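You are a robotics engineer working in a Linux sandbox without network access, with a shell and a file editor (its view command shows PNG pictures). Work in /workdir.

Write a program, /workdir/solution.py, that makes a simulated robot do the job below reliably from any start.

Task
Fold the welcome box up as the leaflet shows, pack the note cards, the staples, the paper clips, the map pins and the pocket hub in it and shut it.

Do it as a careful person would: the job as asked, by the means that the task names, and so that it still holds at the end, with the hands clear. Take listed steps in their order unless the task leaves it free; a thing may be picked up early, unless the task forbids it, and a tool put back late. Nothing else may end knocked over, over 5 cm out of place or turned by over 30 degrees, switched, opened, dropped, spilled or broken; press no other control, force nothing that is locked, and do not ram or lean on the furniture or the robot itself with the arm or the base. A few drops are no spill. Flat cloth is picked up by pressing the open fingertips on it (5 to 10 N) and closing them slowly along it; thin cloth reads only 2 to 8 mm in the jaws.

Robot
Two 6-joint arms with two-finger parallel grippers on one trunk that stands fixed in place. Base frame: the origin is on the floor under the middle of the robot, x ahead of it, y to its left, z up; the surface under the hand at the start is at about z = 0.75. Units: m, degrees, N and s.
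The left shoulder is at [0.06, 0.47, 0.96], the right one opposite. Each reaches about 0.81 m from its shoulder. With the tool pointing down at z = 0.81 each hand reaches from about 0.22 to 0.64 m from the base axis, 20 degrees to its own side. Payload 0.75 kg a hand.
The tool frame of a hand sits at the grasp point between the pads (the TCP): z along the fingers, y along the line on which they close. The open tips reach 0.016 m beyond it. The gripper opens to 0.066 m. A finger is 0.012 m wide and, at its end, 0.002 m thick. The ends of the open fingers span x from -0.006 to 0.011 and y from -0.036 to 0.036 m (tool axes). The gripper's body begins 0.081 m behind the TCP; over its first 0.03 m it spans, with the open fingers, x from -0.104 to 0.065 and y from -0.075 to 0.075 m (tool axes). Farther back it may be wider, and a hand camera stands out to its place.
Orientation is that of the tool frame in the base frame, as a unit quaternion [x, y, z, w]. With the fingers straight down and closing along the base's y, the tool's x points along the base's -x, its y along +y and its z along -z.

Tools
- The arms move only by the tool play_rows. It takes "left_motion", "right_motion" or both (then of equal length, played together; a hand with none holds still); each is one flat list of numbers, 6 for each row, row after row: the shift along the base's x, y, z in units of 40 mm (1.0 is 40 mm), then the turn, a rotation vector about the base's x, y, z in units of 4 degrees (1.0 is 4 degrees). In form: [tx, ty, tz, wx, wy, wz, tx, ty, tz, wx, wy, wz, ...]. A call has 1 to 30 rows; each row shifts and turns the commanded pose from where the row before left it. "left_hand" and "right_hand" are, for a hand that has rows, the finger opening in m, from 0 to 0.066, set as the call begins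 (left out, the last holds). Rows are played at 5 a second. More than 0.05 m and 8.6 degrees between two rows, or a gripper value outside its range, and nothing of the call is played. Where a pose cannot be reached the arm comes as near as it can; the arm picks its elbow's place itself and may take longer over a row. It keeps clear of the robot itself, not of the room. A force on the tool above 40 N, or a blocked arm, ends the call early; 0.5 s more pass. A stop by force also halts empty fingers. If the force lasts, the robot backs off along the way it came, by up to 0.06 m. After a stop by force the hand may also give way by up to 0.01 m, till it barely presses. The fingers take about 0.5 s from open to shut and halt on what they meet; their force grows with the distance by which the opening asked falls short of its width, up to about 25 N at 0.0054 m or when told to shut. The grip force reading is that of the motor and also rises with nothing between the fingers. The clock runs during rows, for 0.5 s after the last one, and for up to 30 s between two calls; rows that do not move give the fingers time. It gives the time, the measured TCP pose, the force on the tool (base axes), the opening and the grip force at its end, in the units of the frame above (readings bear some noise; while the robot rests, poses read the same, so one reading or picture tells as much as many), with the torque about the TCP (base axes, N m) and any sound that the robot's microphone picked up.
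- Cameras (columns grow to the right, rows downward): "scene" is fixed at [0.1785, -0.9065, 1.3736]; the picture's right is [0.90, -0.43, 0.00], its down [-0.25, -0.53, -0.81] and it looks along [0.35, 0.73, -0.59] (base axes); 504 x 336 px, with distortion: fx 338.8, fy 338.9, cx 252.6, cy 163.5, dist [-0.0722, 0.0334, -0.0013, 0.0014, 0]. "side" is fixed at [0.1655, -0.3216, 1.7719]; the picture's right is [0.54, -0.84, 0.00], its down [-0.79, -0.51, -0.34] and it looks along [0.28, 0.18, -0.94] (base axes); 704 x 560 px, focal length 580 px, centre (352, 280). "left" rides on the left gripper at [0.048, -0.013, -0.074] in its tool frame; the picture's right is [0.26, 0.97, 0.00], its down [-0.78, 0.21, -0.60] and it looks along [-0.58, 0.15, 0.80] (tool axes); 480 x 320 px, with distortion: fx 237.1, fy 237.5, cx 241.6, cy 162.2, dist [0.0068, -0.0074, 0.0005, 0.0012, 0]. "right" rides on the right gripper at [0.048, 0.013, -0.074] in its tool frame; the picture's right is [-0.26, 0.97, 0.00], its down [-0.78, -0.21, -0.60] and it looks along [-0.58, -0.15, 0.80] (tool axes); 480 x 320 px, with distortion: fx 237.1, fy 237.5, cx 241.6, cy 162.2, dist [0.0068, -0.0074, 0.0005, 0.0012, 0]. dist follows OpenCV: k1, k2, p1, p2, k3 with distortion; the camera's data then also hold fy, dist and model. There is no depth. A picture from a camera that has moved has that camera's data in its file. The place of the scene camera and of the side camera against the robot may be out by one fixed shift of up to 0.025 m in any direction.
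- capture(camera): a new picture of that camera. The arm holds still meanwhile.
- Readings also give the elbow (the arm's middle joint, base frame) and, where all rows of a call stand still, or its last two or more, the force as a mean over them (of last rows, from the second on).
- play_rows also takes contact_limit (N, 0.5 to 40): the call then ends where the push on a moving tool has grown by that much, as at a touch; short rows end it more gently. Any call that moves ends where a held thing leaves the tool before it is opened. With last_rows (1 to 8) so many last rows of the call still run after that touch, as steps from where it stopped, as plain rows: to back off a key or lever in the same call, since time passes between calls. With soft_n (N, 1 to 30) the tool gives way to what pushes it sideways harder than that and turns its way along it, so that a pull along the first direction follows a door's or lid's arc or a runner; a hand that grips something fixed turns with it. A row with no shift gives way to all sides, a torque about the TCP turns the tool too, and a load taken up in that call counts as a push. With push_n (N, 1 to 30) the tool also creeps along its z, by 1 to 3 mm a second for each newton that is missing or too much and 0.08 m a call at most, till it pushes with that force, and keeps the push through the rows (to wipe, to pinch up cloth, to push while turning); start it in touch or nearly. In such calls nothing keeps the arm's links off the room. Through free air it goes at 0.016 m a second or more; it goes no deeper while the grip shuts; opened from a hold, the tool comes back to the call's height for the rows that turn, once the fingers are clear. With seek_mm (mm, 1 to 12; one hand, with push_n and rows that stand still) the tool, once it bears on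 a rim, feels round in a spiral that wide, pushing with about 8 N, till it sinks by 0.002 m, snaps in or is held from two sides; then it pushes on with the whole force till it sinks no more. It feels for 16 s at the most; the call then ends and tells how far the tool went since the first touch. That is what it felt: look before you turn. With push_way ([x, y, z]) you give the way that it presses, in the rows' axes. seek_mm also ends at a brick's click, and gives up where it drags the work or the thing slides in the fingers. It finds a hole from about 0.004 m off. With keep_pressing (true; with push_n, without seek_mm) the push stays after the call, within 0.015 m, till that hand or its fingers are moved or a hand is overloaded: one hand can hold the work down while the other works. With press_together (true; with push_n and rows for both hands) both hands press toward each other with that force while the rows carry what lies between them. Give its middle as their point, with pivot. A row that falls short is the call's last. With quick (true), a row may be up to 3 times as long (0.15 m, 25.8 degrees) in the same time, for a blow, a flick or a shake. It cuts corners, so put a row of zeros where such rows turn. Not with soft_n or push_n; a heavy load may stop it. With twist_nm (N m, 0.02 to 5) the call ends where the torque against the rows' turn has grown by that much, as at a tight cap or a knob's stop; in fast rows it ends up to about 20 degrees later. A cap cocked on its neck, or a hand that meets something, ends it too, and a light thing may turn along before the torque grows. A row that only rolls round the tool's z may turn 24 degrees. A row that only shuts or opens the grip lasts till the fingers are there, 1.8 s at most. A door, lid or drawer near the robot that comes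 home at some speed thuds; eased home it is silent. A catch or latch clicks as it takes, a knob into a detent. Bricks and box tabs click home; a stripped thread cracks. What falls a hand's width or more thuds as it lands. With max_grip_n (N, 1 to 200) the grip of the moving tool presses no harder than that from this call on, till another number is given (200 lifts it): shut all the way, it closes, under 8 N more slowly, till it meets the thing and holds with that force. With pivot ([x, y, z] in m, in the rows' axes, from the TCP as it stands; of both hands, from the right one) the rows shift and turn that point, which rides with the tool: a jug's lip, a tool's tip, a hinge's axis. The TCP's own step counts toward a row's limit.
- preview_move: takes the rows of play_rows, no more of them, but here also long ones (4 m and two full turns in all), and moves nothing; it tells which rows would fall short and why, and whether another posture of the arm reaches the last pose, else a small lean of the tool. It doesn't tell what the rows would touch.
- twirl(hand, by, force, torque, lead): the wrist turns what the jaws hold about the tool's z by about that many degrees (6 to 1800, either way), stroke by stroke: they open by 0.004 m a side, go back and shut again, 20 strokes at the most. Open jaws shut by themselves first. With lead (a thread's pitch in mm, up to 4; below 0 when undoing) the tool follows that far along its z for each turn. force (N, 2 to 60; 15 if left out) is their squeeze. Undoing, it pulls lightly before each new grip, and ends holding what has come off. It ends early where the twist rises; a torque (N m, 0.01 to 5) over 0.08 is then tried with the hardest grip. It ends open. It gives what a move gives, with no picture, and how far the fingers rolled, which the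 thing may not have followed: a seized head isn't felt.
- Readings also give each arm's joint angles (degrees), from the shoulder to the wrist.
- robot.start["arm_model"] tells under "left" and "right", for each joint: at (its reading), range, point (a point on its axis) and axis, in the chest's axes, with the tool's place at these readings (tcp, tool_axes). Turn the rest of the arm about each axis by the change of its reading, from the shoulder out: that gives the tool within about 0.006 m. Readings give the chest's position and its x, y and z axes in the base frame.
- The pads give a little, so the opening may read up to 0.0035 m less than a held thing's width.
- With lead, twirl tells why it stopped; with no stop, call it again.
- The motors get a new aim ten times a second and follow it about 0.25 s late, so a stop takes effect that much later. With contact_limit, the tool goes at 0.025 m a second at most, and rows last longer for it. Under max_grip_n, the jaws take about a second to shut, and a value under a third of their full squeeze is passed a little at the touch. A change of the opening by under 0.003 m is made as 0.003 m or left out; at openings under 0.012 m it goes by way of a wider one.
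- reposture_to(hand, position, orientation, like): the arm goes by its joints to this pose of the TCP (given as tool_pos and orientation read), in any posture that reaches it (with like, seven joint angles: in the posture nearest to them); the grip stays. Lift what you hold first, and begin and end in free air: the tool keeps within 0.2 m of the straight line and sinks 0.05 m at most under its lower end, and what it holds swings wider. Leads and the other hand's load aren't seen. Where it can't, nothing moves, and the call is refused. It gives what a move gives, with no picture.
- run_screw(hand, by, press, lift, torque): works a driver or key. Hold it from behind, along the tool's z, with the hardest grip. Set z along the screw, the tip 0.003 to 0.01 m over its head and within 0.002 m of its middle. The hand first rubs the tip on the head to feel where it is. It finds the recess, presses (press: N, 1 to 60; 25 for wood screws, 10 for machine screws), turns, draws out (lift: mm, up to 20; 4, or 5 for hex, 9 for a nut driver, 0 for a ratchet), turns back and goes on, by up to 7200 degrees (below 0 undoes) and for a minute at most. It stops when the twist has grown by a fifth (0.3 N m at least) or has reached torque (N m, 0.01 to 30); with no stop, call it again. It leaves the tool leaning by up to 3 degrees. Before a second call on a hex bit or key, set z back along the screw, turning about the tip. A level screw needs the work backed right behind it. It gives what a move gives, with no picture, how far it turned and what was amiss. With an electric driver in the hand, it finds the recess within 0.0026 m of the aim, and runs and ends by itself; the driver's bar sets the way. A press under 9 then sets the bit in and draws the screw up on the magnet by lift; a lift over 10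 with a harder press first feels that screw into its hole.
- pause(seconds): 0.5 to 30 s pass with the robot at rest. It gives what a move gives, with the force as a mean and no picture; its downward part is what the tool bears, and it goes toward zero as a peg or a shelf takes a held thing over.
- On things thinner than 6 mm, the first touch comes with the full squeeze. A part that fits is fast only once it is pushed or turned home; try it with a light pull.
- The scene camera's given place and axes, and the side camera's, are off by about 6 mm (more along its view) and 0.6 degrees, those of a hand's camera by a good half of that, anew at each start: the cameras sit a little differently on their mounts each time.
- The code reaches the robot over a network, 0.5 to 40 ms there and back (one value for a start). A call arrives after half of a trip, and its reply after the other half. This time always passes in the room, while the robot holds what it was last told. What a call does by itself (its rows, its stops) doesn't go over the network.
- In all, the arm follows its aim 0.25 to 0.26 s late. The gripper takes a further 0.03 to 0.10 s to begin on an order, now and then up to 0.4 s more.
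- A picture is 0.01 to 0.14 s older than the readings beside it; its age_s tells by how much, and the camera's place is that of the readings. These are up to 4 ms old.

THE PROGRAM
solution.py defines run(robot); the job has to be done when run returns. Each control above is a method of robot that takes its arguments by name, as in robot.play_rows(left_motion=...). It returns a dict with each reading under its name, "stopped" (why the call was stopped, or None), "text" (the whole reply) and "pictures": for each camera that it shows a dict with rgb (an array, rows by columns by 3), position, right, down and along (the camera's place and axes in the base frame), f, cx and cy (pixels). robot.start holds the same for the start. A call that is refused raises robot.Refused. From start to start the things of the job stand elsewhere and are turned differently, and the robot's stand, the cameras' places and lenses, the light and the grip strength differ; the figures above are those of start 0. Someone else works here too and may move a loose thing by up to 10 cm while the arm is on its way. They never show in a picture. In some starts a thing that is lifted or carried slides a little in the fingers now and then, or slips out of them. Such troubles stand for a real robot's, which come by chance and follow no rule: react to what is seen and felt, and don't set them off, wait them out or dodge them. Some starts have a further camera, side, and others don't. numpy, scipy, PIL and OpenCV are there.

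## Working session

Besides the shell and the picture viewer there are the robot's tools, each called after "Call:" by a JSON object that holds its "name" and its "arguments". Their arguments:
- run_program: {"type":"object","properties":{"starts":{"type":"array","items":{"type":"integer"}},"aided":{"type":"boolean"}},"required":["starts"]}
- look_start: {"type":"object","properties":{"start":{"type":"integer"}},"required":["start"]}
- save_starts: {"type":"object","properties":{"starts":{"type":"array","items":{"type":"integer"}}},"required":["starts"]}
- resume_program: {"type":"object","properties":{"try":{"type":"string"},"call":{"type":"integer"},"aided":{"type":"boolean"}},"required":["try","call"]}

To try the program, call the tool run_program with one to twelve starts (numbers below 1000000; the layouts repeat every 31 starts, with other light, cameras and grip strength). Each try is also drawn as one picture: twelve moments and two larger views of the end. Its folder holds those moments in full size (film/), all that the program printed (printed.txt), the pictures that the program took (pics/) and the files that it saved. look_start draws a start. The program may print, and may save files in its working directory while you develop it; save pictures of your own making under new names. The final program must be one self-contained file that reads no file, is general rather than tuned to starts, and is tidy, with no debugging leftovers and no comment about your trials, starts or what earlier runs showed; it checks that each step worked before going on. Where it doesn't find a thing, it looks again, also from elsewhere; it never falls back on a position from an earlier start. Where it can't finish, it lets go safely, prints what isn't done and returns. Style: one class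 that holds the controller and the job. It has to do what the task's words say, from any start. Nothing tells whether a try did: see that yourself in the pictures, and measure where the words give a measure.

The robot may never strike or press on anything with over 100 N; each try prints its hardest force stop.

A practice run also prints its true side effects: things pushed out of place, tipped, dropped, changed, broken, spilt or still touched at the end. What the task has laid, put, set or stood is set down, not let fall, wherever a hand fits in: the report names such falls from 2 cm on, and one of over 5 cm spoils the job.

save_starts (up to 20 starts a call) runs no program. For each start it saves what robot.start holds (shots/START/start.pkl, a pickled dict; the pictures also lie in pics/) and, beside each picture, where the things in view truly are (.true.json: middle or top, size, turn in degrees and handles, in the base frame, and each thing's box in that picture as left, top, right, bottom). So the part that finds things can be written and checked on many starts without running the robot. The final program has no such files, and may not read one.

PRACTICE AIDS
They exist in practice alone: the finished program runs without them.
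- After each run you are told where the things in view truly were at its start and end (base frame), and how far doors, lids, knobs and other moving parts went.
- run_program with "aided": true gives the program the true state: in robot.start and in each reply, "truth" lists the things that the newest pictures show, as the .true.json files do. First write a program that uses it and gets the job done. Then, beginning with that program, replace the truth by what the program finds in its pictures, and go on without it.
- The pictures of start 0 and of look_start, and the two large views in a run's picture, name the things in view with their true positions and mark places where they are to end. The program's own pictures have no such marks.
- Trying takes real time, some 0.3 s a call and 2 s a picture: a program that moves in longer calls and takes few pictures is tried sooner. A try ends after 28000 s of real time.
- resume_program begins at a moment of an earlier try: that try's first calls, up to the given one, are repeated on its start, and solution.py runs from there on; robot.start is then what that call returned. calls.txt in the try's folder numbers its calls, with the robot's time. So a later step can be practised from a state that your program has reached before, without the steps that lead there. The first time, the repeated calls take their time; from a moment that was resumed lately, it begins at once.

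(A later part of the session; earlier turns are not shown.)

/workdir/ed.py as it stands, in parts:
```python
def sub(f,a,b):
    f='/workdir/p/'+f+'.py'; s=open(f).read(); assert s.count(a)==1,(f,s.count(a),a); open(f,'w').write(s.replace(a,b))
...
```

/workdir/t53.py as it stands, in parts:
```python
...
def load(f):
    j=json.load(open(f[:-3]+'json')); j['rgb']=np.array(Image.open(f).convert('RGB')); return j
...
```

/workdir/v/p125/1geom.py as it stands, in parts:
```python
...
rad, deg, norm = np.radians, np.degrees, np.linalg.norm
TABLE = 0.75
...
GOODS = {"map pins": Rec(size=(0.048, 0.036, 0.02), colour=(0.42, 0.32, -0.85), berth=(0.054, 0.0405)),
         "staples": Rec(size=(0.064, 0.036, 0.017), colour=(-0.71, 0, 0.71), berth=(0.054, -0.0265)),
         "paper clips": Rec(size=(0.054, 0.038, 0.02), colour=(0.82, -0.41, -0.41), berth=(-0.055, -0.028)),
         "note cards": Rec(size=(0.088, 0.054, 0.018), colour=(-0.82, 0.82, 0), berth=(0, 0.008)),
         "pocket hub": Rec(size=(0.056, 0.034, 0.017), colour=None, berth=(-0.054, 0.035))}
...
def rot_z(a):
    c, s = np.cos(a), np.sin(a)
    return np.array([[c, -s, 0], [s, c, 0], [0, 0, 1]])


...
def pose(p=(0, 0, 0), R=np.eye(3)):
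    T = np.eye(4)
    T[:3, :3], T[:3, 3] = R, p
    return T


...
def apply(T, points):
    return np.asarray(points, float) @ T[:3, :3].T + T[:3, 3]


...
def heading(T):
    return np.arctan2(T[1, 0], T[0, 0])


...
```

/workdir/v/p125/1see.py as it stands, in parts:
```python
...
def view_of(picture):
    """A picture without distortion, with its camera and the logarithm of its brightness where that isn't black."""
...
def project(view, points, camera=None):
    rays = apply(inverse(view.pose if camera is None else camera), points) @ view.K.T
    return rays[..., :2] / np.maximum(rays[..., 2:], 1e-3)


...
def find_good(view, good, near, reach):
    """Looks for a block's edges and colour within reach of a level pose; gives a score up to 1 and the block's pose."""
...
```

```bash
cd /workdir && cat p/1see.py && cat p/8run.py && cat fin mk
```

```text
def blank_edges():
    """Short pieces of the blank's outline, creases and slots; fold names the panel that a crease turns."""
    pieces, names = [], list(PANELS)
    lines = [("floor", (x, -0.0765), (x + 0.034, -0.0765), True) for x in (-0.073, 0.039)]
    lines += [(name, a, b, False) for name, panel in PANELS.items() for a, b in zip(panel.outline, np.roll(panel.outline, -1, 0))]
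    for name, a, b, slot in lines:
        run = np.subtract(b, a)
        n, out = round(norm(run) / 0.014), unit((run[1], -run[0]))
        for middle in (a + run * (i + 0.5) / n for i in range(n)):
            beside = [other for other, panel in PANELS.items() if name in (panel.parent, other) or other == PANELS[name].parent
                      if cv2.pointPolygonTest(np.float32(panel.outline), tuple(middle + 0.001 * out), False) > 0]
            fold = -1 if slot or not beside else max(names.index(name), names.index(beside[0]))
            pieces.append((names.index(name), fold, slot, (*middle, BOARD / 2), (*run / n, 0), (*out, 0)))
    return Rec(**{key: np.array(column) for key, column in zip(("panel", "fold", "slot", "middle", "run", "out"), zip(*pieces))})


# ---------------------------------------------------------------------- pictures

def view_of(picture):
    """A picture without distortion, with its camera and the logarithm of its brightness where that isn't black."""
    K = np.array([[picture["f"], 0, picture["cx"]], [0, picture.get("fy", picture["f"]), picture["cy"]], [0, 0, 1]])
    rgb = cv2.undistort(picture["rgb"], K, np.array(picture.get("dist", np.zeros(5)), float)).astype(np.float32)
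    grey = rgb @ np.float32([0.2, 0.35, 0.45])
    black = cv2.morphologyEx(np.uint8(cv2.blur(grey, (3, 3)) < 0.27 * np.percentile(grey, 85)), cv2.MORPH_OPEN, np.ones((7, 7)))
    shade = np.where(cv2.dilate(black, np.ones((5, 5))), np.nan, np.log(grey + 8))
    R = Rotation.from_matrix(np.c_[picture["right"], picture["down"], picture["along"]]).as_matrix()
    return Rec(rgb=rgb, shade=shade, hidden=np.zeros_like(grey), K=K, pose=pose(picture["position"], R))


def project(view, points, camera=None):
    rays = apply(inverse(view.pose if camera is None else camera), points) @ view.K.T
    return rays[..., :2] / np.maximum(rays[..., 2:], 1e-3)


def sample(image, pixels):
    values = cv2.remap(image, np.float32(pixels).reshape(len(pixels), -1, 2), None, cv2.INTER_LINEAR, borderValue=[np.nan] * 3)
    return values.reshape(pixels.shape[:-1] + image.shape[2:])


def grid(low, high, cell, z=TABLE):
    """Points of a level plane, with x by rows and y by columns."""
    return np.stack(np.meshgrid(*(np.arange(a, b, cell) for a, b in zip(low, high)), [z], indexing="ij"), -1)[:, :, 0]


def on_panels(place, angles, panels, points):
    """Takes points of the flat blank, each with the number of its panel, to the room."""
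    frames = np.array(list(panel_frames(place, angles).values()))[panels]
    return np.einsum("nij,nj->ni", frames[:, :3, :3], points) + frames[:, :3, 3]


def edges_in_sight(eye, place, angles):
    """The pieces of edge that show from a point: as a dark line, as the end of the white, or as a change of shade."""
    frames = panel_frames(place, angles)
    eyes = np.array([apply(inverse(frame), eye) for frame in frames.values()])
    ray = eyes[EDGES.panel] - EDGES.middle
    outward, folds = (ray * EDGES.out).sum(1), np.array([*angles.values(), 90])[EDGES.fold]
    cut = (EDGES.fold < 0) & ~EDGES.slot & (outward > 0.35 * abs(ray[:, 2]))
    point = EDGES.middle + np.outer(~cut * np.sign(ray[:, 2]), (0, 0, BOARD / 2))
    room = on_panels(place, angles, EDGES.panel, point)
    groove = (abs(folds) <= 35) & (EDGES.fold == EDGES.panel) & (ray[:, 2] > 0) & (point[:, 1] > -0.08)
    shows = (groove | (abs(folds) > 35)) & np.isfinite(room[:, 0])
    for panel, frame, there in zip(PANELS.values(), frames.values(), eyes):
        local = apply(inverse(frame), room)
        share = (BOARD / 2 - local[:, 2]) / (there[2] - local[:, 2] + 1e-9)
        through = local + share[:, None] * (there - local)
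        shows &= ~((abs(share - 0.5) < 0.5) & (outside(through, *panel.extent) < 0) & (abs(local[:, 2] - BOARD / 2) > 1e-5))
    kind = np.select((cut | EDGES.slot, groove, (EDGES.fold < 0) & (apply(inverse(place), room)[:, 2] < 0.008)), (LINE, GROOVE, RIM), STEP)
    return Rec(panel=EDGES.panel[shows], point=point[shows], run=EDGES.run[shows], out=EDGES.out[shows], kind=kind[shows],
               free=EDGES.fold[shows] < 0)


def bearing(view, angles, name, eye=None):
    """The way from a panel's edge to the camera or another eye, in the panel's axes; along its crease counts less."""
    frame = panel_frames(view.place, angles)[name] @ PANELS[name].crease
    return unit((apply(inverse(frame), view.pose[:3, 3] if eye is None else eye) - (0.045, 0, 0)) * (1, 0.7, 1))


def face_on(view, angles, name):
    """Tells whether a panel is seen so squarely that its angle hardly shows."""
    return abs(bearing(view, angles, name)[2]) > 0.87


def edge_maps(shade):
    """How strongly each kind of edge shows in a picture, for sixteen directions across it."""
    known = np.float32(np.isfinite(shade))
    smooth = cv2.GaussianBlur(np.nan_to_num(shade), (0, 0), 1.1) / (cv2.GaussianBlur(known, (0, 0), 1.1) + 1e-6)
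    known, maps = cv2.erode(known, np.ones((3, 3))), []
    for a in np.arange(16) * np.pi / 8:
        def across(image):
            return np.tensordot(np.float32([np.cos(a), np.sin(a)]), np.gradient(image), 1)

        u, v = np.tensordot(rot_z(-a)[:2, :2], np.mgrid[-4:5, -4:5], 1)
        kernel = np.exp(-2 * u ** 2) * (abs(v) < 4.1)
        slope = cv2.filter2D(across(smooth), -1, kernel / kernel.sum())
        maps.append([cv2.dilate(np.clip(strength * known, 0, 1), np.ones((2, 2))) for strength in (30 * across(slope), -35 * slope, 20 * abs(slope))])
    maps = np.float32(maps)
    return np.float32([[m - cv2.blur(m, (21, 21)) * known for m in kinds] for kinds in maps])


def search_box(view, places, angles, reach, cell):
    """Tries places of the box with all level shifts within reach; gives the best one and its score."""
    eye, low = view.pose[:3, 3], places[0][:2, 3] - reach - 0.37
    maps = edge_maps(sample(view.shade, project(view, grid(low, places[0][:2, 3] + reach + 0.37, cell))))
    shifts, best = [np.arange(-r, r, cell) for r in np.broadcast_to(reach, 2)], (-1, None)
    for place in places:
        seen = edges_in_sight(eye, place, angles)
        middle, end, out = (on_panels(place, angles, seen.panel, seen.point + d) for d in (0, seen.run, 0.001 * seen.out))
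        scale = (eye[2] - TABLE) / np.maximum(eye[2] - middle[:, 2], 0.02)
        middle, end, out = (eye[:2] + (p - eye)[:, :2] * (eye[2] - TABLE) / np.maximum(eye[2] - p[:, 2:], 0.02) for p in (middle, end, out))
        normal = (end - middle) @ [[0, 1], [-1, 0]]
        normal *= np.sign((normal * (out - middle)).sum(1))[:, None]
        way = np.round(np.arctan2(normal[:, 1], normal[:, 0]) * 8 / np.pi).astype(int) % 16
        rows, columns = (np.clip((middle[:, k, None] + np.outer(scale, shifts[k]) - low[k]) / cell + 1, 0, maps.shape[2 + k] - 1).astype(int) for k in (0, 1))
        rows = ((way * 3 + seen.kind % 3)[:, None] * maps.shape[2] + rows) * maps.shape[3]
        score = np.tensordot(np.float32(WEIGHT[seen.kind]), maps.take(rows[:, :, None] + columns[:, None]), 1)
        i, j = np.unravel_index(score.argmax(), score.shape)
        if score[i, j] > best[0]:
            best = score[i, j], pose((shifts[0][i], shifts[1][j], 0)) @ place
    return best[::-1]


def find_edges(view, camera, place, angles, reach):
    """Looks up to reach pixels across each piece of edge; gives where it is found and how clearly."""
    seen = edges_in_sight(camera[:3, 3], place, angles)
    middle, end, out = (project(view, on_panels(place, angles, seen.panel, seen.point + d), camera) for d in (0, 0.1 * seen.run, 0.001 * seen.out))
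    normal = (end - middle) @ [[0, 1], [-1, 0]]
    normal *= (np.where((normal * (out - middle)).sum(1) < 0, -1, 1) / (norm(normal, axis=1) + 1e-9))[:, None]
    steps = np.arange(-reach - 5, reach + 5.1, 0.5)
    profile = sample(view.shade, middle[:, None, None] + steps[:, None, None] * normal[:, None, None]
                     + np.linspace(-4.5, 4.5, 9)[:, None] * (end - middle)[:, None, None]).mean(2)
    slope = np.gradient(gaussian_filter1d(profile, 1.5, truncate=2.5), axis=1)
    narrow, wide = (np.gradient(gaussian_filter1d(slope, width, truncate=2), axis=1) for width in (1.5, 3.5))
    strength = np.choose(seen.kind[:, None], (110 * narrow, -70 * slope, 70 * abs(slope), 550 * wide))
    a, b, c = strength[:, 9:-11], strength[:, 10:-10], strength[:, 11:-9]
    rating = np.where((b > a) & (b >= c), np.minimum(b, 2) * np.exp(-(steps[10:-10] / reach) ** 2), 0)
    k, n = rating.argmax(1), np.arange(len(rating))
    shift = steps[10 + k] + np.nan_to_num(0.25 * (a - c) / np.minimum(a - 2 * b + c, -1e-6))[n, k].clip(-0.5, 0.5)
    seen.normal, seen.pixel, seen.open = normal, middle + shift[:, None] * normal, np.isfinite(b[:, b.shape[1] // 2])
    apart = middle[:, None] - middle
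    alone = seen.open / np.exp(-(apart ** 2).sum(2) / 30 - (apart * normal).sum(2) ** 2 / 9).sum(1)
    seen.worth = alone * WEIGHT[seen.kind]
    seen.weight = seen.worth * np.where(rating[n, k] > 0, np.clip(1.3 * b[n, k] - 0.3, 0, 1), 0)
    found = np.nan_to_num(b[n, k] * np.exp(-(shift / reach) ** 2)) * (rating[n, k] > 0)
    seen.clarity = (alone * seen.free) @ (np.minimum(found, 1) - 0.4 + (seen.kind == LINE) * np.clip(found / 2 - 1, 0, 1))
    return seen


def finger_corners(views):
    """The pixels of the open fingertips' inner corners: the fingers are what is dark in all of a hand's pictures."""
    light, view = np.max([view.rgb.mean(2) / np.percentile(view.rgb, 85) for view in views], 0), views[0]
    corners = []
    for corner in CORNERS:
        near, beyond = project(view, [corner, corner * (1.2, 0.96, 1)], view.seat)
        pixels = grid(near - 30, near + 30, 0.25)[..., :2]
        pixels = pixels[sample(light, pixels) < 0.62]
        corners.append(pixels[np.argsort(pixels @ (beyond - near))[-12:]].mean(0) if len(pixels) else near)
    return np.array(corners)


def doubts_of(camera_shift, camera_turn, box_shift, box_turn, angles=0):
    """How far each value of a fit may be off, from metres and degrees."""
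    return 1e-6 + np.r_[[camera_shift] * 3, [rad(camera_turn)] * 3, box_shift, box_shift, rad(box_turn), np.broadcast_to(angles, len(PANELS))]


def fit_box(view, place, angles, doubts):
    """Fits the camera (6 values), the box's place (3) and its angles to a picture's edges, each within its doubt."""
    def state(x):
        x = x * doubts
        return (view.pose @ pose(x[:3], rot_matrix(x[3:6])), place @ pose((*x[6:8], 0), rot_z(x[8])),
                {name: a + d for (name, a), d in zip(angles.items(), x[9:])})

    def misses(x):
        camera, *box = state(x)
        return ((project(view, on_panels(*box, seen.panel, seen.point), camera) - seen.pixel) * seen.normal).sum(1)

    x, ones = np.zeros(len(doubts)), np.eye(len(doubts))
    for reach in (7, 5, 4, 3, 2.5, 2.5):
        seen = find_edges(view, *state(x), reach)
        miss = misses(x)
        slopes, step = np.array([(misses(x + 0.01 * d) - miss) * 100 for d in ones]).T, 0 * x
        for width in (0.6, 0.35, 0.25, 0.25):
            weight = 2 * seen.weight ** 2 / (1 + ((miss + slopes @ step) / (width * reach)) ** 2) ** 2
            known = slopes.T * weight @ slopes
            step = -np.linalg.solve(known + ones, slopes.T @ (weight * miss) + x)
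        x = x + step
    camera, place, angles = state(x)
    hits = seen.weight * (abs(miss + slopes @ step) < 1)
    return Rec(camera=camera, place=place, angles=angles, known=known / np.outer(doubts, doubts),
               doubts=doubts * np.sqrt(np.diag(np.linalg.inv(known + ones))), hits=hits.sum(),
               share=hits.sum() / (seen.worth.sum() + 1e-6))


def looks_like(view, colour):
    """The logarithm of a picture's colours, and how well each pixel has this hue, or is dark and has none."""
    logs = np.log(view.rgb / np.percentile(view.rgb, 90, axis=(0, 1)) + 0.08) + view.hidden[..., None]
    hue = cv2.blur(np.nan_to_num(logs - logs.mean(2, keepdims=True)), (3, 3))
    if colour is None:
        logs[cv2.dilate(cv2.blur(norm(hue, axis=2), (3, 3)), np.ones((7, 7))) > 0.27] = np.nan
        return np.float32(logs), np.float32(logs.mean(2) < -0.35)
    return np.float32(logs), np.float32(np.clip(25 * (hue @ colour - 0.8 * norm(hue, axis=2)) - 0.6, 0, 1))


def find_good(view, good, near, reach):
    """Looks for a block's edges and colour within reach of a level pose; gives a score up to 1 and the block's pose."""
    logs, match = looks_like(view, good.colour)

    def best_shift(frame, reach, cell):
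        def flat(image, z):
            onto = view.K @ (inverse(view.pose) @ frame)[:3] @ [[0, cell, -n * cell], [cell, 0, -n * cell], [0, 0, z], [0, 0, 1]]
            return cv2.warpPerspective(image, onto, (2 * n + 1,) * 2, flags=cv2.INTER_LINEAR | cv2.WARP_INVERSE_MAP, borderValue=[np.nan] * 3)

        def edges(image, axis):
            order, piece = 1 - 2 * axis, round(0.008 / cell) * 2 + 1
            slope = norm(cv2.blur(np.nan_to_num(np.gradient(image, axis=axis)), (piece, 1)[::order]), axis=2)
            return cv2.blur(slope / (slope + 0.1), (2 * halves[1 - axis] - piece, 1)[::order])

        n, halves, score = int((reach + good.size[0] / 2) / cell), [round(size / 2 / cell) for size in good.size[:2]], 0
        top, foot, eye = flat(logs, good.size[2]), flat(logs, 0), apply(inverse(frame), view.pose[:3, 3])
        for axis, half in enumerate(halves):
            upper, lower = edges(top, axis), edges(foot, axis)
            for side in (1, -1):
                shows = np.expand_dims(np.clip((side * (eye[axis] - np.arange(-n, n + 1) * cell) - half * cell) / 0.04, 0, 0.5), 1 - axis)
                score = score + np.roll(upper + shows * (lower - upper), -side * half, axis) / 4
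        if good.colour is None:  # it hardly shows on the tray but for a light line of print
            line = cv2.blur(np.nan_to_num(top.mean(2)), (round(0.004 / cell) + 1, round(0.006 / cell) * 2 + 1))
            line = np.maximum(0, line - np.max([np.roll(line, round(aside / cell), 1) for aside in (-0.011, -0.006, 0.006, 0.011)], 0))
            score = 0.9 * score + 0.4 * np.min([np.roll(line / (line + 0.1), round(along / cell), 0) for along in (-0.01, 0, 0.01)], 0)
        fill = cv2.blur(np.nan_to_num(flat(match, good.size[2])), (2 * halves[1] - 3, 2 * halves[0] - 3))
        score *= np.minimum(1, fill / 0.62)
        score -= 0.03 * np.add.outer(*[(np.arange(-n, n + 1) * cell / reach) ** 2] * 2)
        return Rec(score=score.max(), pose=frame @ pose((*(np.array(np.unravel_index(score.argmax(), score.shape)) - n) * cell, 0)))

    for turns, cell in ((range(-90, 90, 4), 0.002), (range(-4, 5), 0.001)):
        found = max((best_shift(near @ pose(R=rot_z(turn)), reach, cell) for turn in rad(turns)), key=lambda found: found.score)
        near, reach = found.pose, 0.008
    return found


LINE, RIM, STEP, GROOVE = range(4)
WEIGHT = np.array([1, 1, 0.45, 0.6])
PANELS = blank_panels()
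EDGES = blank_edges()
DOWN = axes((0, 0, -1), (0, 1, 0))
SIGHT = pose((0.048, 0, -0.074), rot_y(rad(-18)))  # the middle of what a hand's camera sees past the fingers
CORNERS = np.array([(0.0078, y, TIP) for y in (-0.0333, 0.0333)])

    # ------------------------------------------------------------------ the job

    def back_off(self):
        """Takes the load off both hands, opens them a little and draws them out of the work."""
        for hand in sorted(SHOULDER, key=lambda hand: -self.arm[hand].force[2]):
            if self.arm[hand].command is not None and self.aim(hand)[2, 3] < TABLE + 0.16:
                with suppress(Trouble):
                    self.stay(hand, 3, opening=self.opening(hand) + 0.012, max_grip_n=200, force=(0, 0, 0))
                back = self.aim(hand) @ pose((0, 0, -0.05))
                gap = self.furniture_room(apply(back, hand_points(WIDE)[1]))
                with suppress(Trouble):
                    self.move(hand, pose((np.clip(0.01 - gap, 0, 0.06) * (back[0, 3] < 0.42), 0, 0)) @ back, speed=0.05)
                with suppress(Trouble):
                    self.let_go(hand, 0.04)

    def persist(self, step, *names, states=({},)):
        """Does a step; after trouble it backs off, looks at the box and the named panels, and tries again."""
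        for attempt in range(4):
            try:
                if attempt:
                    self.look(nearer_hand(self.place), *names, states=states)
                return step()
            except Trouble as trouble:
                self.p("TROUBLE", trouble)
                self.back_off()
                if attempt == 3:
                    raise

    def build_front(self):
        self.persist(self.raise_front, "front wall", "wall top")
        self.persist(self.seat_front, states=(RAISED, SPRUNG, LOCKED))

    def build_back(self):
        self.fold_pair("lid wing", 91.5, 95)
        self.persist(lambda: self.fold("lid flap", 50, 58), "lid flap")
        self.persist(self.lift_lid, "back wall", "lid")
        self.persist(self.raise_back, "back wall", "lid")

    def work(self):
        """Does the steps in their order; where one fails for good, it lets go and tells what is left."""
        steps = {"finding the blank": self.survey, "raising the sides": lambda: self.fold_pair("side", 86.5, 92),
                 "turning the ears in": self.turn_ears, "locking the front wall": self.build_front,
                 "raising the back wall": self.build_back}
        steps |= {f"packing the {name}": partial(self.persist, partial(self.pack, name), "back wall", "lid") for name in GOODS}
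        steps["shutting the lid"] = partial(self.persist, self.shut, "back wall", "lid", "lid flap")
        try:
            for what in list(steps):
                steps[what]()
                self.mark(what)
                del steps[what]
        except (Trouble, ValueError) as trouble:
            print(f"Not done: {', '.join(steps)}; {trouble}.")
            self.p("NOT DONE", trouble)
            self.back_off()
        for hand in SHOULDER:
            with suppress(Trouble):
                self.park(hand)
#!/usr/bin/env python3
import glob,re,sys,py_compile
t=''.join(open(f).read() for f in sorted(glob.glob('/workdir/p/[0-9]*.py')))
t=''.join(l for l in t.splitlines(True) if not re.match(r'\s*self\.(p\(|note\(|mark\(|light\b|score\b)',l))
t=t.replace('''class Trouble(Exception):
    """A step can't be done or didn't work."""
''','')
t=t.replace('''            except Trouble as trouble:
                self.back_off()''','''            except Trouble:
                self.back_off()''')
t=re.sub(r'\bTrouble\b','RuntimeError',t)
t=re.sub(r'\n{4,}','\n\n\n',t).rstrip()+'\n\n\ndef run(robot):\n    BoxPacker(robot).work()\n'
sys.path.insert(0,'/workdir'); from wrap import rewrap; t=rewrap(t)
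out=sys.argv[1] if sys.argv[1:] else '/workdir/solution.py'
open(out,'w').write(t); py_compile.compile(out,doraise=True)
L=t.splitlines(); print(len(L),'lines; >120:',sum(len(l)>120 for l in L),'>140:',sum(len(l)>140 for l in L))
#!/bin/sh
cd /workdir; cat p/[0-9]*.py p/dev.py p/x.py > solution.py; python3 -m py_compile solution.py
```

```bash
cd /workdir && cp -r p v/p128 && ./fin v/clean128.py && ./fin && grep -n "GOODS" p/*.py mock.py | head -40; sed -n 1,60p p/1geom.py; cat t60.py
```

```text
1921 lines; >120: 0 >140: 0
1921 lines; >120: 0 >140: 0
p/1geom.py:50:GOODS = {"map pins": Rec(size=(0.048, 0.036, 0.02), colour=(0.42, 0.32, -0.85), berth=(0.054, 0.0405)),
p/7pack.py:14:        found = find_good(view, GOODS[name], self.resting(near), reach)
p/7pack.py:16:        if found.score > (0.42 if reach < 0.01 or self.in_box(found.pose) else 0.53 if GOODS[name].colour else 0.61):
p/7pack.py:23:        for other in GOODS.keys() - self.goods.keys() - {name}:
p/7pack.py:53:        return self.grips(T, (0, 180), 18 if GOODS[name].berth[1] < 0 else 42)
p/7pack.py:56:        return [self.place @ pose((*GOODS[name].berth, BOARD), rot_z(turn)) for turn in rad([90, -90])]
p/7pack.py:75:        hand, width = way.hand, np.abs(way.grip[:2, 1]) @ GOODS[name].size[:2]
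p/7pack.py:113:        corners = np.array(list(product((-0.5, 0.5), (-0.5, 0.5), [0]))) * GOODS[name].size
p/7pack.py:127:        way = spots and self.carry_way(name, self.grips(self.goods[name], range(0, 360, 90 if GOODS[name].size[0] < 0.06 else 180), 42),
p/8run.py:45:        steps |= {f"packing the {name}": partial(self.persist, partial(self.pack, name), "back wall", "lid") for name in GOODS}
mock.py:71:    s.opening=lambda h:np.abs(way.grip[:2,1])@GOODS[name].size[:2]; s.out.append(name[-4:]+'%d/%d'%tuple(abs(deg(way.grip[:2,2])).round())); BoxPacker.carry(s,name,way); del s.opening
"""Folds a roll-end mailer box, packs five goods into it and shuts it.

The hands' cameras first measure the flat blank, which also calibrates the arms. A model of the box's panels is then
fitted to a new picture after each step. Each step is planned for both hands; where neither has a good way, the box is
slid to a better place. Card springs back, so each panel is bent past its place and held there.
"""
import re
from contextlib import suppress
from functools import lru_cache, partial
from itertools import product
from types import SimpleNamespace as Rec

import cv2
import numpy as np
from scipy.ndimage import gaussian_filter1d
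from scipy.optimize import least_squares
from scipy.spatial import cKDTree
from scipy.spatial.transform import Rotation

rad, deg, norm = np.radians, np.degrees, np.linalg.norm
TABLE = 0.75
TRAY = np.array([0.085, 0.15, 0.008])  # half width, half length, height
OTHER = {"left": "right", "right": "left"}

# The arms: shoulders, joint signs, limits and axes, link masses (link, kg, centre).
SHOULDER = {"left": np.array([0.06, 0.47, 0.96]), "right": np.array([0.06, -0.47, 0.96])}
JOINT_SIGN = {"left": np.array([-1.0, 1, 1, -1, 1, -1]), "right": np.ones(6)}
JOINT_LOW = rad([-175, -104, 2, -175, -105, -175])
JOINT_HIGH = rad([175, 70, 178, 175, 126, 175])
JOINT_AXIS = (2, 1, 1, 2, 1, 2)
MASSES = ((1, 0.79, (0.02, 0, 0.22)), (2, 0.32, (0, 0, 0.105)), (3, 0.41, (0, 0, 0.05)),
          (4, 0.12, (0, 0, 0.047)), (5, 0.6, (-0.012, 0, -0.11)))
GIVE = np.array([1.0, 0.27, 0.27, 2.0, 1.1, 5])  # degrees per N m of a push
SAG = np.array([0, 0.17, 0.22, 1.0, 0.6, 5])  # degrees per N m of these masses
STICK = np.array([0.25, 0.1, 0.22, 0.1, 0.13, 0.25])  # degrees lost to friction
STICK_LOAD = np.array([0, 0.095, 0.07, 0, 0, 0])  # more of them per N m
TIP, WIDE = 0.016, 0.066  # fingertip beyond the TCP; full opening
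GOOD, POOR = -6, -45  # scores of a way that needs no bettering, and of a useless one
SHIFT_COST = (40, 40, 6)  # off the score for sliding the box, per m and per radian

# The blank, lying flat: origin under the middle of its floor, y toward the lid.
BOARD = 0.0028
KEEP = 0.59  # the share of a bend that a crease keeps
FRONT = ("front wall", "wall top", "inner wall")
RAISED, SPRUNG, LOCKED, SEATED = (dict(zip(FRONT, angles)) for angles in ((45, 30, 3), (52, 47, 60), (90, 78, 101), (90, 90, 90)))
MIDDLE_HOLDS = [(0, 0.015, BOARD), (0.035, 0.012, BOARD), (-0.035, 0.012, BOARD), (0, 0, BOARD)]
FLOOR_HOLDS = [(0, 0.02, BOARD), (0, 0.05, BOARD), *MIDDLE_HOLDS[1:], (0, 0.072, BOARD)]

# The goods: length, width and height, hue (the longer the vector, the more hues pass) and the place in the box.
GOODS = {"map pins": Rec(size=(0.048, 0.036, 0.02), colour=(0.42, 0.32, -0.85), berth=(0.054, 0.0405)),
         "staples": Rec(size=(0.064, 0.036, 0.017), colour=(-0.71, 0, 0.71), berth=(0.054, -0.0265)),
         "paper clips": Rec(size=(0.054, 0.038, 0.02), colour=(0.82, -0.41, -0.41), berth=(-0.055, -0.028)),
         "note cards": Rec(size=(0.088, 0.054, 0.018), colour=(-0.82, 0.82, 0), berth=(0, 0.008)),
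         "pocket hub": Rec(size=(0.056, 0.034, 0.017), colour=None, berth=(-0.054, 0.035))}

# Rolling the front wall shut: the outer fingertip out from and above its crease, tilt, opening, push inward and down.
LOCKING = [(0.1, 0.025, 50, 0.042, 0, 0), (0.066, 0.025, 50, 0.042, 1, 0), (0.047, 0.029, 50, 0.05, 2, 0),
           (0.02, 0.029, 50, 0.05, 5, 2), (0.01, 0.027, 50, 0.046, 6, 6), (0.004, 0.023, 50, 0.042, 4, 8),
           (0.003, 0.019, 45, 0.042, 3, 9), (0.003, 0.021, 32, 0.046, 7, 9), (0.003, 0.024, 17, 0.046, 6, 9),
           (0.003, 0.021, 10, 0.042, 2, 8), (0.003, 0.016, 3, 0.035, 2, 7), (0.002, 0.009, -4, 0.029, 2, 10),
from lib import *
L=pickle.load(open('runs/128_start254/log.pkl','rb'))
for e in L:
    if 934<int(e['tag'])<956 and e.get('spots'):
        name,near,reach,P=e['spots'][-1]; v=view_of(e['pic']); v.pose=P
        g=Rec(**vars(GOODS[name])); l,w,h=g.size; g.size=l,h,w; near=pose((*near[:2,3],TABLE+.004),rot_z(heading(near)))
        f=find_good(v,g,near,reach); print(e['tag'],name,near[:2,3],round(float(f.score),2),f.pose[:2,3],round(deg(heading(f.pose))))
```

```bash
cd /workdir && python3 - <<'E'
from ed import *
sub('1see',"(2 * halves[1 - axis] - piece, 1)[::order])","(max(1, 2 * halves[1 - axis] - piece), 1)[::order])")
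E
./mk && python3 t60.py; grep -n "def outside" -A8 p/1geom.py; grep -n "self.goods\b" p/[1-6]*.py p/dev.py mock.py | head
```

```text
935 pocket hub [0.3847 0.352 ] 0.58 [0.3949 0.357 ] -79
937 pocket hub [0.4064 0.1842] 0.56 [0.3917 0.344 ] 114
939 pocket hub [0.4176 0.3438] 0.59 [0.3889 0.361 ] 98
941 pocket hub [ 0.4303 -0.0068] 0.49 [ 0.3317 -0.0149] -82
943 pocket hub [0.4211 0.1286] 0.29 [0.2258 0.2064] 116
945 pocket hub [0.4327 0.0667] 0.51 [0.3262 0.0246] -86
947 pocket hub [0.4327 0.0667] 0.47 [0.3294 0.0243] -90
949 pocket hub [0.4064 0.1842] 0.45 [0.2144 0.2043] 94
951 pocket hub [0.4176 0.3438] 0.45 [0.1981 0.3534] 94
953 pocket hub [ 0.4303 -0.0068] 0.21 [0.1617 0.147 ] 94
955 pocket hub [0.4211 0.1286] 0.75 [0.3883 0.3543] 100
131:def outside(points, low, high):
132-    """How far points lie outside a box with these corners; below zero inside it."""
133-    over = np.maximum(np.asarray(low) - points, points - np.asarray(high))
134-    return norm(np.maximum(over, 0), axis=-1) + np.minimum(over.max(-1), 0)
135-
136-
137-# ---------------------------------------------------------------------- the model of an arm
138-
139-def in_rows(start, path, speed, spin):
p/2arm.py:17:        self.goods = {}
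```

```bash
cd /workdir && cat > t61.py <<'E'
from lib import *
L=pickle.load(open('runs/128_start254/log.pkl','rb')); out=[]
for e in L:
    if int(e['tag']) in (935,937,939,955) and e.get('spots'):
        name,near,reach,P=e['spots'][-1]; v=view_of(e['pic']); v.pose=P
        g=Rec(**vars(GOODS[name])); l,w,h=g.size; g.size=l,h,w; near=pose((*near[:2,3],TABLE+.004),rot_z(heading(near)))
        f=find_good(v,g,near,reach)
        c=project(v,apply(f.pose,np.array([(x,y,z) for z in (0,1) for x,y in ((-.5,-.5),(.5,-.5),(.5,.5),(-.5,.5))])*g.size))
        m=c.mean(0).astype(int); x0,y0=np.clip(m-60,0,(360,200)); im=cv2.resize(np.uint8(np.clip(v.rgb[y0:y0+120,x0:x0+120]*1.3,0,255)),None,fx=4,fy=4,interpolation=cv2.INTER_CUBIC)
        for q in (c[:4],c[4:]): cv2.polylines(im,[np.int32((q-(x0,y0)+.5)*4)],True,(255,0,0),1)
        out.append(im)
cv2.imwrite('v/a.png',np.vstack([np.hstack(out[:2]),np.hstack(out[2:])])[...,::-1])
E
python3 t61.py
```

```text
(no output)
```

View /workdir/v/a.png

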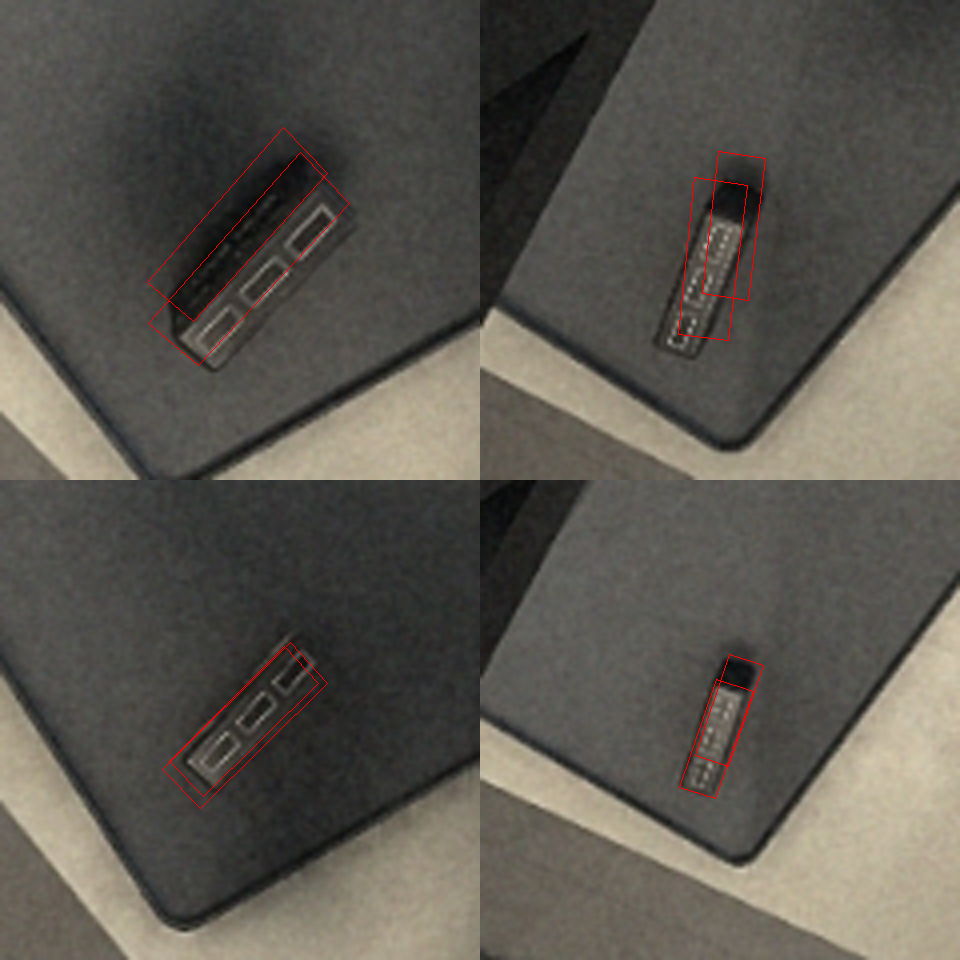

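```bash
cd /workdir && sed -n 1,40p p/2arm.py && cat p/dev.py && cat v/xfull.py && cat ed.py && grep -n "pins\|TROUBLE\|carry" runs/128_start254/out.txt | head -30
```

```text
class BoxPacker:
    """Drives both arms, keeps a model of the box and the goods up to date, and does the job."""

    def __init__(self, robot):
        self.robot = robot
        self.reading = robot.start
        self.arm = {hand: Rec(mount=np.eye(4), offset=np.zeros(6), eye=np.eye(4), slack=np.zeros(6), lag=np.zeros(6),
                              force=np.zeros(3), opening=WIDE, busy=False, command=None, view=None, q=self.read_joints(hand))
                    for hand in SHOULDER}
        self.place = None  # the pose of the box's floor
        self.angle = {name: 0.0 for name in PANELS}  # of each panel against its parent, in degrees
        self.bar = POOR  # the score that a way has to beat
        self.clicks = 0
        self.tray = None
        self.goods = {}
        self.set_down = set()
        self.near_limit = ([0], [0.2])  # the free part of the table: values of y, and x at each
        self.far_limit = ([0], [0.55])

    # ------------------------------------------------------------------ the arms

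    def call(self, control, **arguments):
        """Uses one of the robot's controls; keeps the readings and counts the clicks heard."""
        try:
            reply = getattr(self.robot, control)(**arguments)
        except self.robot.Refused as refusal:
            raise Trouble(f"{control} was refused: {refusal}") from refusal
        if "left_tool_pos" in reply:
            self.reading = reply
        self.clicks += str(reply.get("heard")).count("click")
        return reply

    def read_pose(self, hand):
        return pose(self.reading[hand + "_tool_pos"],
                    Rotation.from_quat(self.reading[hand + "_orientation"]).as_matrix())

    def read_joints(self, hand):
        return rad(np.array(self.reading[hand + "_joint angles"])[[0, 1, 3, 4, 5, 6]]) * JOINT_SIGN[hand]


import sys, pickle, copy, time, traceback
np.set_printoptions(precision=4,suppress=True,linewidth=200)
KNOWN=('taken','stopped','text','t','truth','pictures','chest position','chest axes','arm_model')
def short(k): return ''.join(w[0] for w in k.split())
class Dev(BoxPacker):
    def __init__(s,robot,state=None):
        super().__init__(robot); s.log=[]; s.calls=[]; s.truth={}; s.n=0; s.out=[]; s.states={}; s.last={}; s.gauge=np.eye(4)
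        if state:
            s.__dict__.update(pickle.load(open(f'/workdir/runs/{state[0]}/states.pkl','rb'))[state[1]])
            if state[0]<'076': s.fresh=set(s.truth); s.gauge=s.place@inverse(s.truebox())
        s.verbose=False; s.rescue=False; s.take(robot.start)
        if state:
            for h in SHOULDER: s.snap(h)
    def p(s,*a):
        if a[0] in('TROUBLE','NOT DONE'): a=(s.n,a[0],str(a[1]).split(':')[0],'/'.join(f.name for f in traceback.extract_tb(a[1].__traceback__)[1:] if f.name[0]!='<'))
        s.out.append(' '.join(str(x) for x in a)); open('live.txt','a').write(s.out[-1]+'\n')
    def mark(s,name=None):
        views={h:getattr(a,'view',None) for h,a in s.arm.items()}
        for a in s.arm.values(): a.view=None
        s.states[s.n]=copy.deepcopy({k:v for k,v in s.__dict__.items() if k not in('robot','reading','log','out','states','light','calls') and not callable(v)})
        for h,a in s.arm.items(): a.view=views[h]
        if name: s.p('MARK',name,s.n,'t',s.reading['t'])
    def call(s,control,**a):
        s.n+=1; r=s.take(super().call(control,**a))
        st=[f for f in traceback.extract_stack() if f.name not in('<module>','call','play','move','stay','wait','persist','<lambda>','work','job','run')]
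        s.calls.append(dict(n=s.n,control=control,where=[(f.name,f.lineno) for f in st[-3:]],stop=r.get('stopped'),t=s.reading['t'],**{h:dict(F=s.reading[h+'_ft_force'],M=s.reading[h+'_moment'],op=s.opening(h),g=s.reading[h+'_grasp_force'],q=s.joints(h),aim=A.q,ff=A.force,lag=A.lag,cmd=A.command,read=s.read_joints(h)) for h,A in s.arm.items()}))
        if control=='capture':
            c=a['camera']; s.log.append(dict(cam=c,tag=str(s.n),pic=r['pictures'][c],r={k:v for k,v in s.reading.items() if k not in('pictures','truth','text')},truth=dict(s.truth),fresh=s.fresh))
        return r
    def take(s,r):
        s.fresh=set()
        for t in r.get('truth') or []:
            k=t['name'].replace('welcome box ',''); s.truth[k]=t; s.fresh.add(k)
        if r.get('stopped'): s.p(s.n,'gave' if 'left the tool' in r['stopped'] else 'STOP '+r['stopped'][11:].split('(the read')[0].replace('the force on the tool passed its limit at',''))
        for k in r:
            if k not in KNOWN and not k.startswith(('left_','right_','stopped in')) and 'allow a turn' not in k and k!='stops so far': s.p(s.n,'NOTE',k[:60],':',str(r[k])[:90])
        return r
    def cap(s,c): s.call('capture',camera=c)
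    def truebox(s):
        tr=s.truth; a=[(0,0)];b=[tr['welcome box']['centre'][:2]]
        for k,p in PANELS.items():
            if p.parent=='floor' and k in s.fresh: a.append(p.crease[:2,3]);b.append(tr[k]['pivot'][:2])
        a=np.array(a)@[1,1j];b=np.array(b)@[1,1j]
        yaw=np.angle(((b-b.mean())*np.conj(a-a.mean())).sum()+0.01*np.exp(1j*rad(tr['welcome box']['yaw']))); c=b.mean()-a.mean()*np.exp(1j*yaw)
        return s.gauge@pose([c.real,c.imag,0.75],rot_z(yaw))
    def perr(s,A,B=None):
        B=s.truebox() if B is None else B
        return ' '.join(f'{v:.1f}' for v in (*(A[:2,3]-B[:2,3])*1000,deg(wrap(2*(heading(A)-heading(B))))/2))
    def shown(s,k,t):
        new=abs(s.last.get(k,0)-t['now'])>1.2
        if new: s.last[k]=t['now']
        return new
    def tr(s):
        if 'welcome box' not in s.fresh: return ''
        b=s.truth['welcome box']
        return ' '.join(map(str,['@',*b['centre'][:2],round(b['yaw'])%360,f"tilt{b['tilt']}" if b['tilt'] else '',*[short(k)+'='+str(round(t['now'])) for k,t in s.truth.items() if 'now' in t and k in s.fresh and s.shown(k,t)]]))
    def note(s,h,tag=''):
        if not s.verbose: return
        if isinstance(s.verbose,str): s.cap(OTHER[h] if s.verbose=='other' else s.verbose)
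        B=s.place[:3,:3]; s.mark()
        s.p(f'{s.n:3d}',tag,'e',*(B.T@(s.tool(h)[:3,3]-s.aim(h)[:3,3])*1000).round().astype(int),'F',*(B.T@s.reading[h+'_ft_force']).round().astype(int),'op',round(s.opening(h)*1000,1),round(s.reading[h+'_grasp_force']),s.tr())
    def track(s,view,expected,names,reach,earlier=None):
        s.log[-1]['track']=dict(pose=view.pose,mask=np.packbits(np.isnan(view.shade)),names=names,reach=reach,place=s.place,angle=dict(expected),second=bool(earlier))
        f=super().track(view,expected,names,reach,earlier)
        if "welcome box" in s.fresh and expected!=s.angle and abs(expected["front wall"]-s.truth["front wall"]["now"])>20: s.p(s.n,"alt",round(f.hits),round(f.share,2)); return f
        if 'welcome box' in s.fresh:
            bad={k:round(f.angles[k]-s.truth[k]['now']) for k in PANELS if k in s.fresh and abs(f.angles[k]-s.truth[k]['now'])>2.5 and ('ear' not in k or k in names or s.angle[k])}
            s.p(s.n,'look' if earlier or not names or not face_on(view,f.angles,names[0]) else 'face',view.hand[0],('' if f.sure else 'UNSURE')+'vague'*bool(f.vague),f'{f.hits:.0f} {f.share:.2f} err',s.perr(f.place),*[f'{short(k)}{v:+d}' for k,v in bad.items()],s.tr())
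            if s.rescue and f.sure and (any(abs(v)>8 for v in bad.values()) or norm(f.place[:2,3]-s.truebox()[:2,3])>0.008):
                s.p('RESCUE'); f.place=s.truebox(); f.angles.update({k:s.truth[k]['now'] for k in bad}); s.angle.update({k:s.truth[k]['now'] for k in bad})
        else: s.p(s.n,'look',view.hand[0],f.sure,f'{f.hits:.0f} {f.share:.2f}',*[f'{short(k)}={f.angles[k]:.0f}' for k in names])
        return f
    def spot(s,view,name,near,reach):
        f=super().spot(view,name,near,reach); s.log[-1].setdefault('spots',[]).append((name,near,reach,view.pose))
        if name==s.now: s.p(s.n,'spot',short(name),f'{s.score:.2f}',name in s.fresh and f is not None and s.perr(f,s.item(name)),s.inbox(name))
        return f
    def item(s,k): return s.gauge@pose(s.truth[k]['centre'],rot_z(rad(s.truth[k]['yaw'])))
    def inbox(s,k):
        T=inverse(s.truebox())@s.item(k)
        return f"in {(T[:3,3]*1000).round()} {deg(heading(T))%180:.0f} t{s.truth[k]['tilt']}" if k in s.fresh and norm(T[:2,3])<.13 else ''
    def pack(s,name):
        s.now=name; s.mark(); super().pack(name)
    def look(s,*a,**k):
        v=super().look(*a,**k); s.mark(); return v
    def shift_box(s,goal):
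        s.p('shift to',goal[:2,3].round(3),round(deg(heading(goal)))%360); super().shift_box(goal)
    def survey(s):
        super().survey(); cv2.imwrite('light.png',np.uint8(np.clip(np.nan_to_num(s.light[2]),0,1.2)*200)[::-1,::-1])
        for h,a in s.arm.items(): s.p(h,deg(a.offset).round(1),(a.eye[:3,3]*1000).round(1))
        if s.truth:
            s.fresh=set(s.truth); t=s.truth.get('goods tray')
            s.p('box err',s.perr(s.place),s.tr(),'tray err',t and s.perr(s.tray,pose(t['centre'],rot_z(rad(t['yaw'])))),'edge',s.near_limit[1][[0,-1]].round(3))
            s.gauge=s.place@inverse(s.truebox())
        s.mark('surveyed')
def run(robot):
    t0=time.time(); d=Dev(robot,STATE)
    try: job(d)
    except Exception: d.p('EXC',repr(sys.exc_info()[1]),*[f'{f.name}:{f.lineno}' for f in traceback.extract_tb(sys.exc_info()[2])[1:]])
    d.p('real',round(time.time()-t0),'cpu',round(time.process_time()),'sim',d.reading['t'],'calls',d.n)
    pickle.dump(d.log,open('log.pkl','wb')); pickle.dump(d.calls,open('calls.pkl','wb')); pickle.dump(d.states,open('states.pkl','wb')); open('out.txt','w').write('\n'.join(d.out)+'\n')
STATE=None
def job(d): d.work(); d.cap('scene'); d.last={}; d.p('END',d.tr(),'clicks',d.clicks)
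def sub(f,a,b):
    f='/workdir/p/'+f+'.py'; s=open(f).read(); assert s.count(a)==1,(f,s.count(a),a); open(f,'w').write(s.replace(a,b))
def method(f,name,new):
    """replace a def (function or method) by new text"""
    import re
    f='/workdir/p/'+f+'.py'; s=open(f).read()
    m=re.search(r'^( *)def '+name+r'\(.*\n(?:\n*\1 .*\n)*',s,re.M); assert m,name
    open(f,'w').write(s[:m.start()]+new.strip('\n')+'\n'+s[m.end():] if new else s[:m.start()]+s[m.end():].lstrip('\n'))
126:carry left -4 [29.  0.]
128:863 TROUBLE the map pins moved pack/pack/carry
132:carry left -5 [29.  0.]
136:MARK packing the map pins 887 t 1805.3
138:carry left -2 [0. 0.]
144:carry left -5 [-18.   0.]
150:carry left -4 [18. -0.]
166:955 TROUBLE the pocket hub can't be found pack/pack/seek
180:981 TROUBLE the pocket hub can't be found pack/pack/seek
193:1005 TROUBLE the pocket hub can't be found pack/pack/seek
206:1029 TROUBLE the pocket hub can't be found pack/pack/seek
```

```bash
cd /workdir && sed -n 120,156p runs/128_start254/out.txt; python3 - <<'E'
from lib import *
S=pickle.load(open('runs/128_start254/states.pkl','rb'))
print([k for k in S if k>840])
for k in S:
    if 850<k<890:
        s=S[k]; print(k,{n[-4:]:(T[:2,3].round(3),round(deg(heading(T)))) for n,T in s['goods'].items()})
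        print('   truth',{n[-4:]:(s['truth'][n]['centre'],round(s['truth'][n]['yaw']),s['truth'][n]['tilt']) for n in ('map pins','pocket hub')})
E
```

```text
851 look r UNSURE 36 0.69 err -2.2 -0.7 -0.0 rfe-4 lfe-4 @ 0.427 -0.006 188  bw=40
854 look r  48 0.66 err 1.5 0.9 0.1 lf-3 rs-3 @ 0.427 -0.006 188  l=0
854 look r  47 0.66 err 1.5 0.9 0.1 lf-3 rs-3 @ 0.427 -0.006 188 
MARK raising the back wall 854 t 1736.5
856 spot mp 0.77 -3.1 -5.4 0.4 
858 spot mp 0.88 -1.4 3.4 0.4 
carry left -4 [29.  0.]
863 spot mp 0.40 False 
863 TROUBLE the map pins moved pack/pack/carry
868 look r  52 0.79 err 0.6 3.0 0.0 lf-3 rs-3 @ 0.427 -0.006 188 
870 spot mp 0.85 -0.2 2.3 -0.6 
872 spot mp 0.88 -2.3 1.5 0.4 
carry left -5 [29.  0.]
876 spot mp 0.85 -2.1 2.5 -0.6 
887 look l  46 0.73 err 0.8 1.3 0.2 rfe-4 lfe-4 @ 0.424 -0.005 188 
887 spot mp 0.80 0.5 1.9 0.1 in [56. 40. 13.] 90 t0
MARK packing the map pins 887 t 1805.3
889 spot s 0.73 -2.7 3.5 0.4 
carry left -2 [0. 0.]
891 spot s 0.84 -2.0 1.5 0.4 
902 look l  67 0.74 err 0.5 0.2 0.1 lf-3 rfe-4 lfe-4 @ 0.424 -0.005 188 
902 spot s 0.75 -0.0 0.6 0.3 in [ 53. -26.  11.] 90 t0
MARK packing the staples 902 t 1829.7
904 spot pc 0.79 -2.2 3.4 0.4 
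carry left -5 [-18.   0.]
907 spot pc 0.83 -1.2 1.5 0.4 
918 look l  33 0.77 err -1.1 1.8 0.1 rfe-4 lfe-4 @ 0.426 -0.005 188 
918 spot pc 0.60 -1.0 1.7 -1.7 in [-55. -30.  13.] 90 t0
MARK packing the paper clips 918 t 1857.5
920 spot nc 0.78 -2.5 4.0 0.4 
carry left -4 [18. -0.]
922 spot nc 0.81 -1.7 1.9 -0.6 
933 look l  35 0.72 err -0.7 2.1 0.0 rfe-4 lfe-4 @ 0.426 -0.005 188 
933 spot nc 0.64 -1.1 2.7 1.0 in [ 1.  4. 12.] 90 t0
MARK packing the note cards 933 t 1882.4
935 spot ph 0.51 False 
937 spot ph 0.49 False 
[854, 868, 887, 902, 918, 933, 957, 983, 1007]
854 {}
   truth {'pins': ([0.445, 0.352, 0.764], -99, 0), ' hub': ([0.377, 0.356, 0.762], -93, 0)}
868 {'ples': (array([0.438, 0.253]), -97), 'lips': (array([0.371, 0.257]), 88), ' hub': (array([0.385, 0.352]), -93)}
   truth {'pins': ([0.424, 0.375, 0.764], -99, 0), ' hub': ([0.377, 0.356, 0.762], -93, 0)}
887 {'ples': (array([0.438, 0.253]), -97), 'lips': (array([0.371, 0.257]), 88), ' hub': (array([0.385, 0.352]), -93), 'ards': (array([0.402, 0.171]), 177), 'pins': (array([ 0.38 , -0.055]), -82)}
   truth {'pins': ([0.375, -0.053, 0.763], -82, 0), ' hub': ([0.385, 0.356, 0.771], -79, 90)}
```

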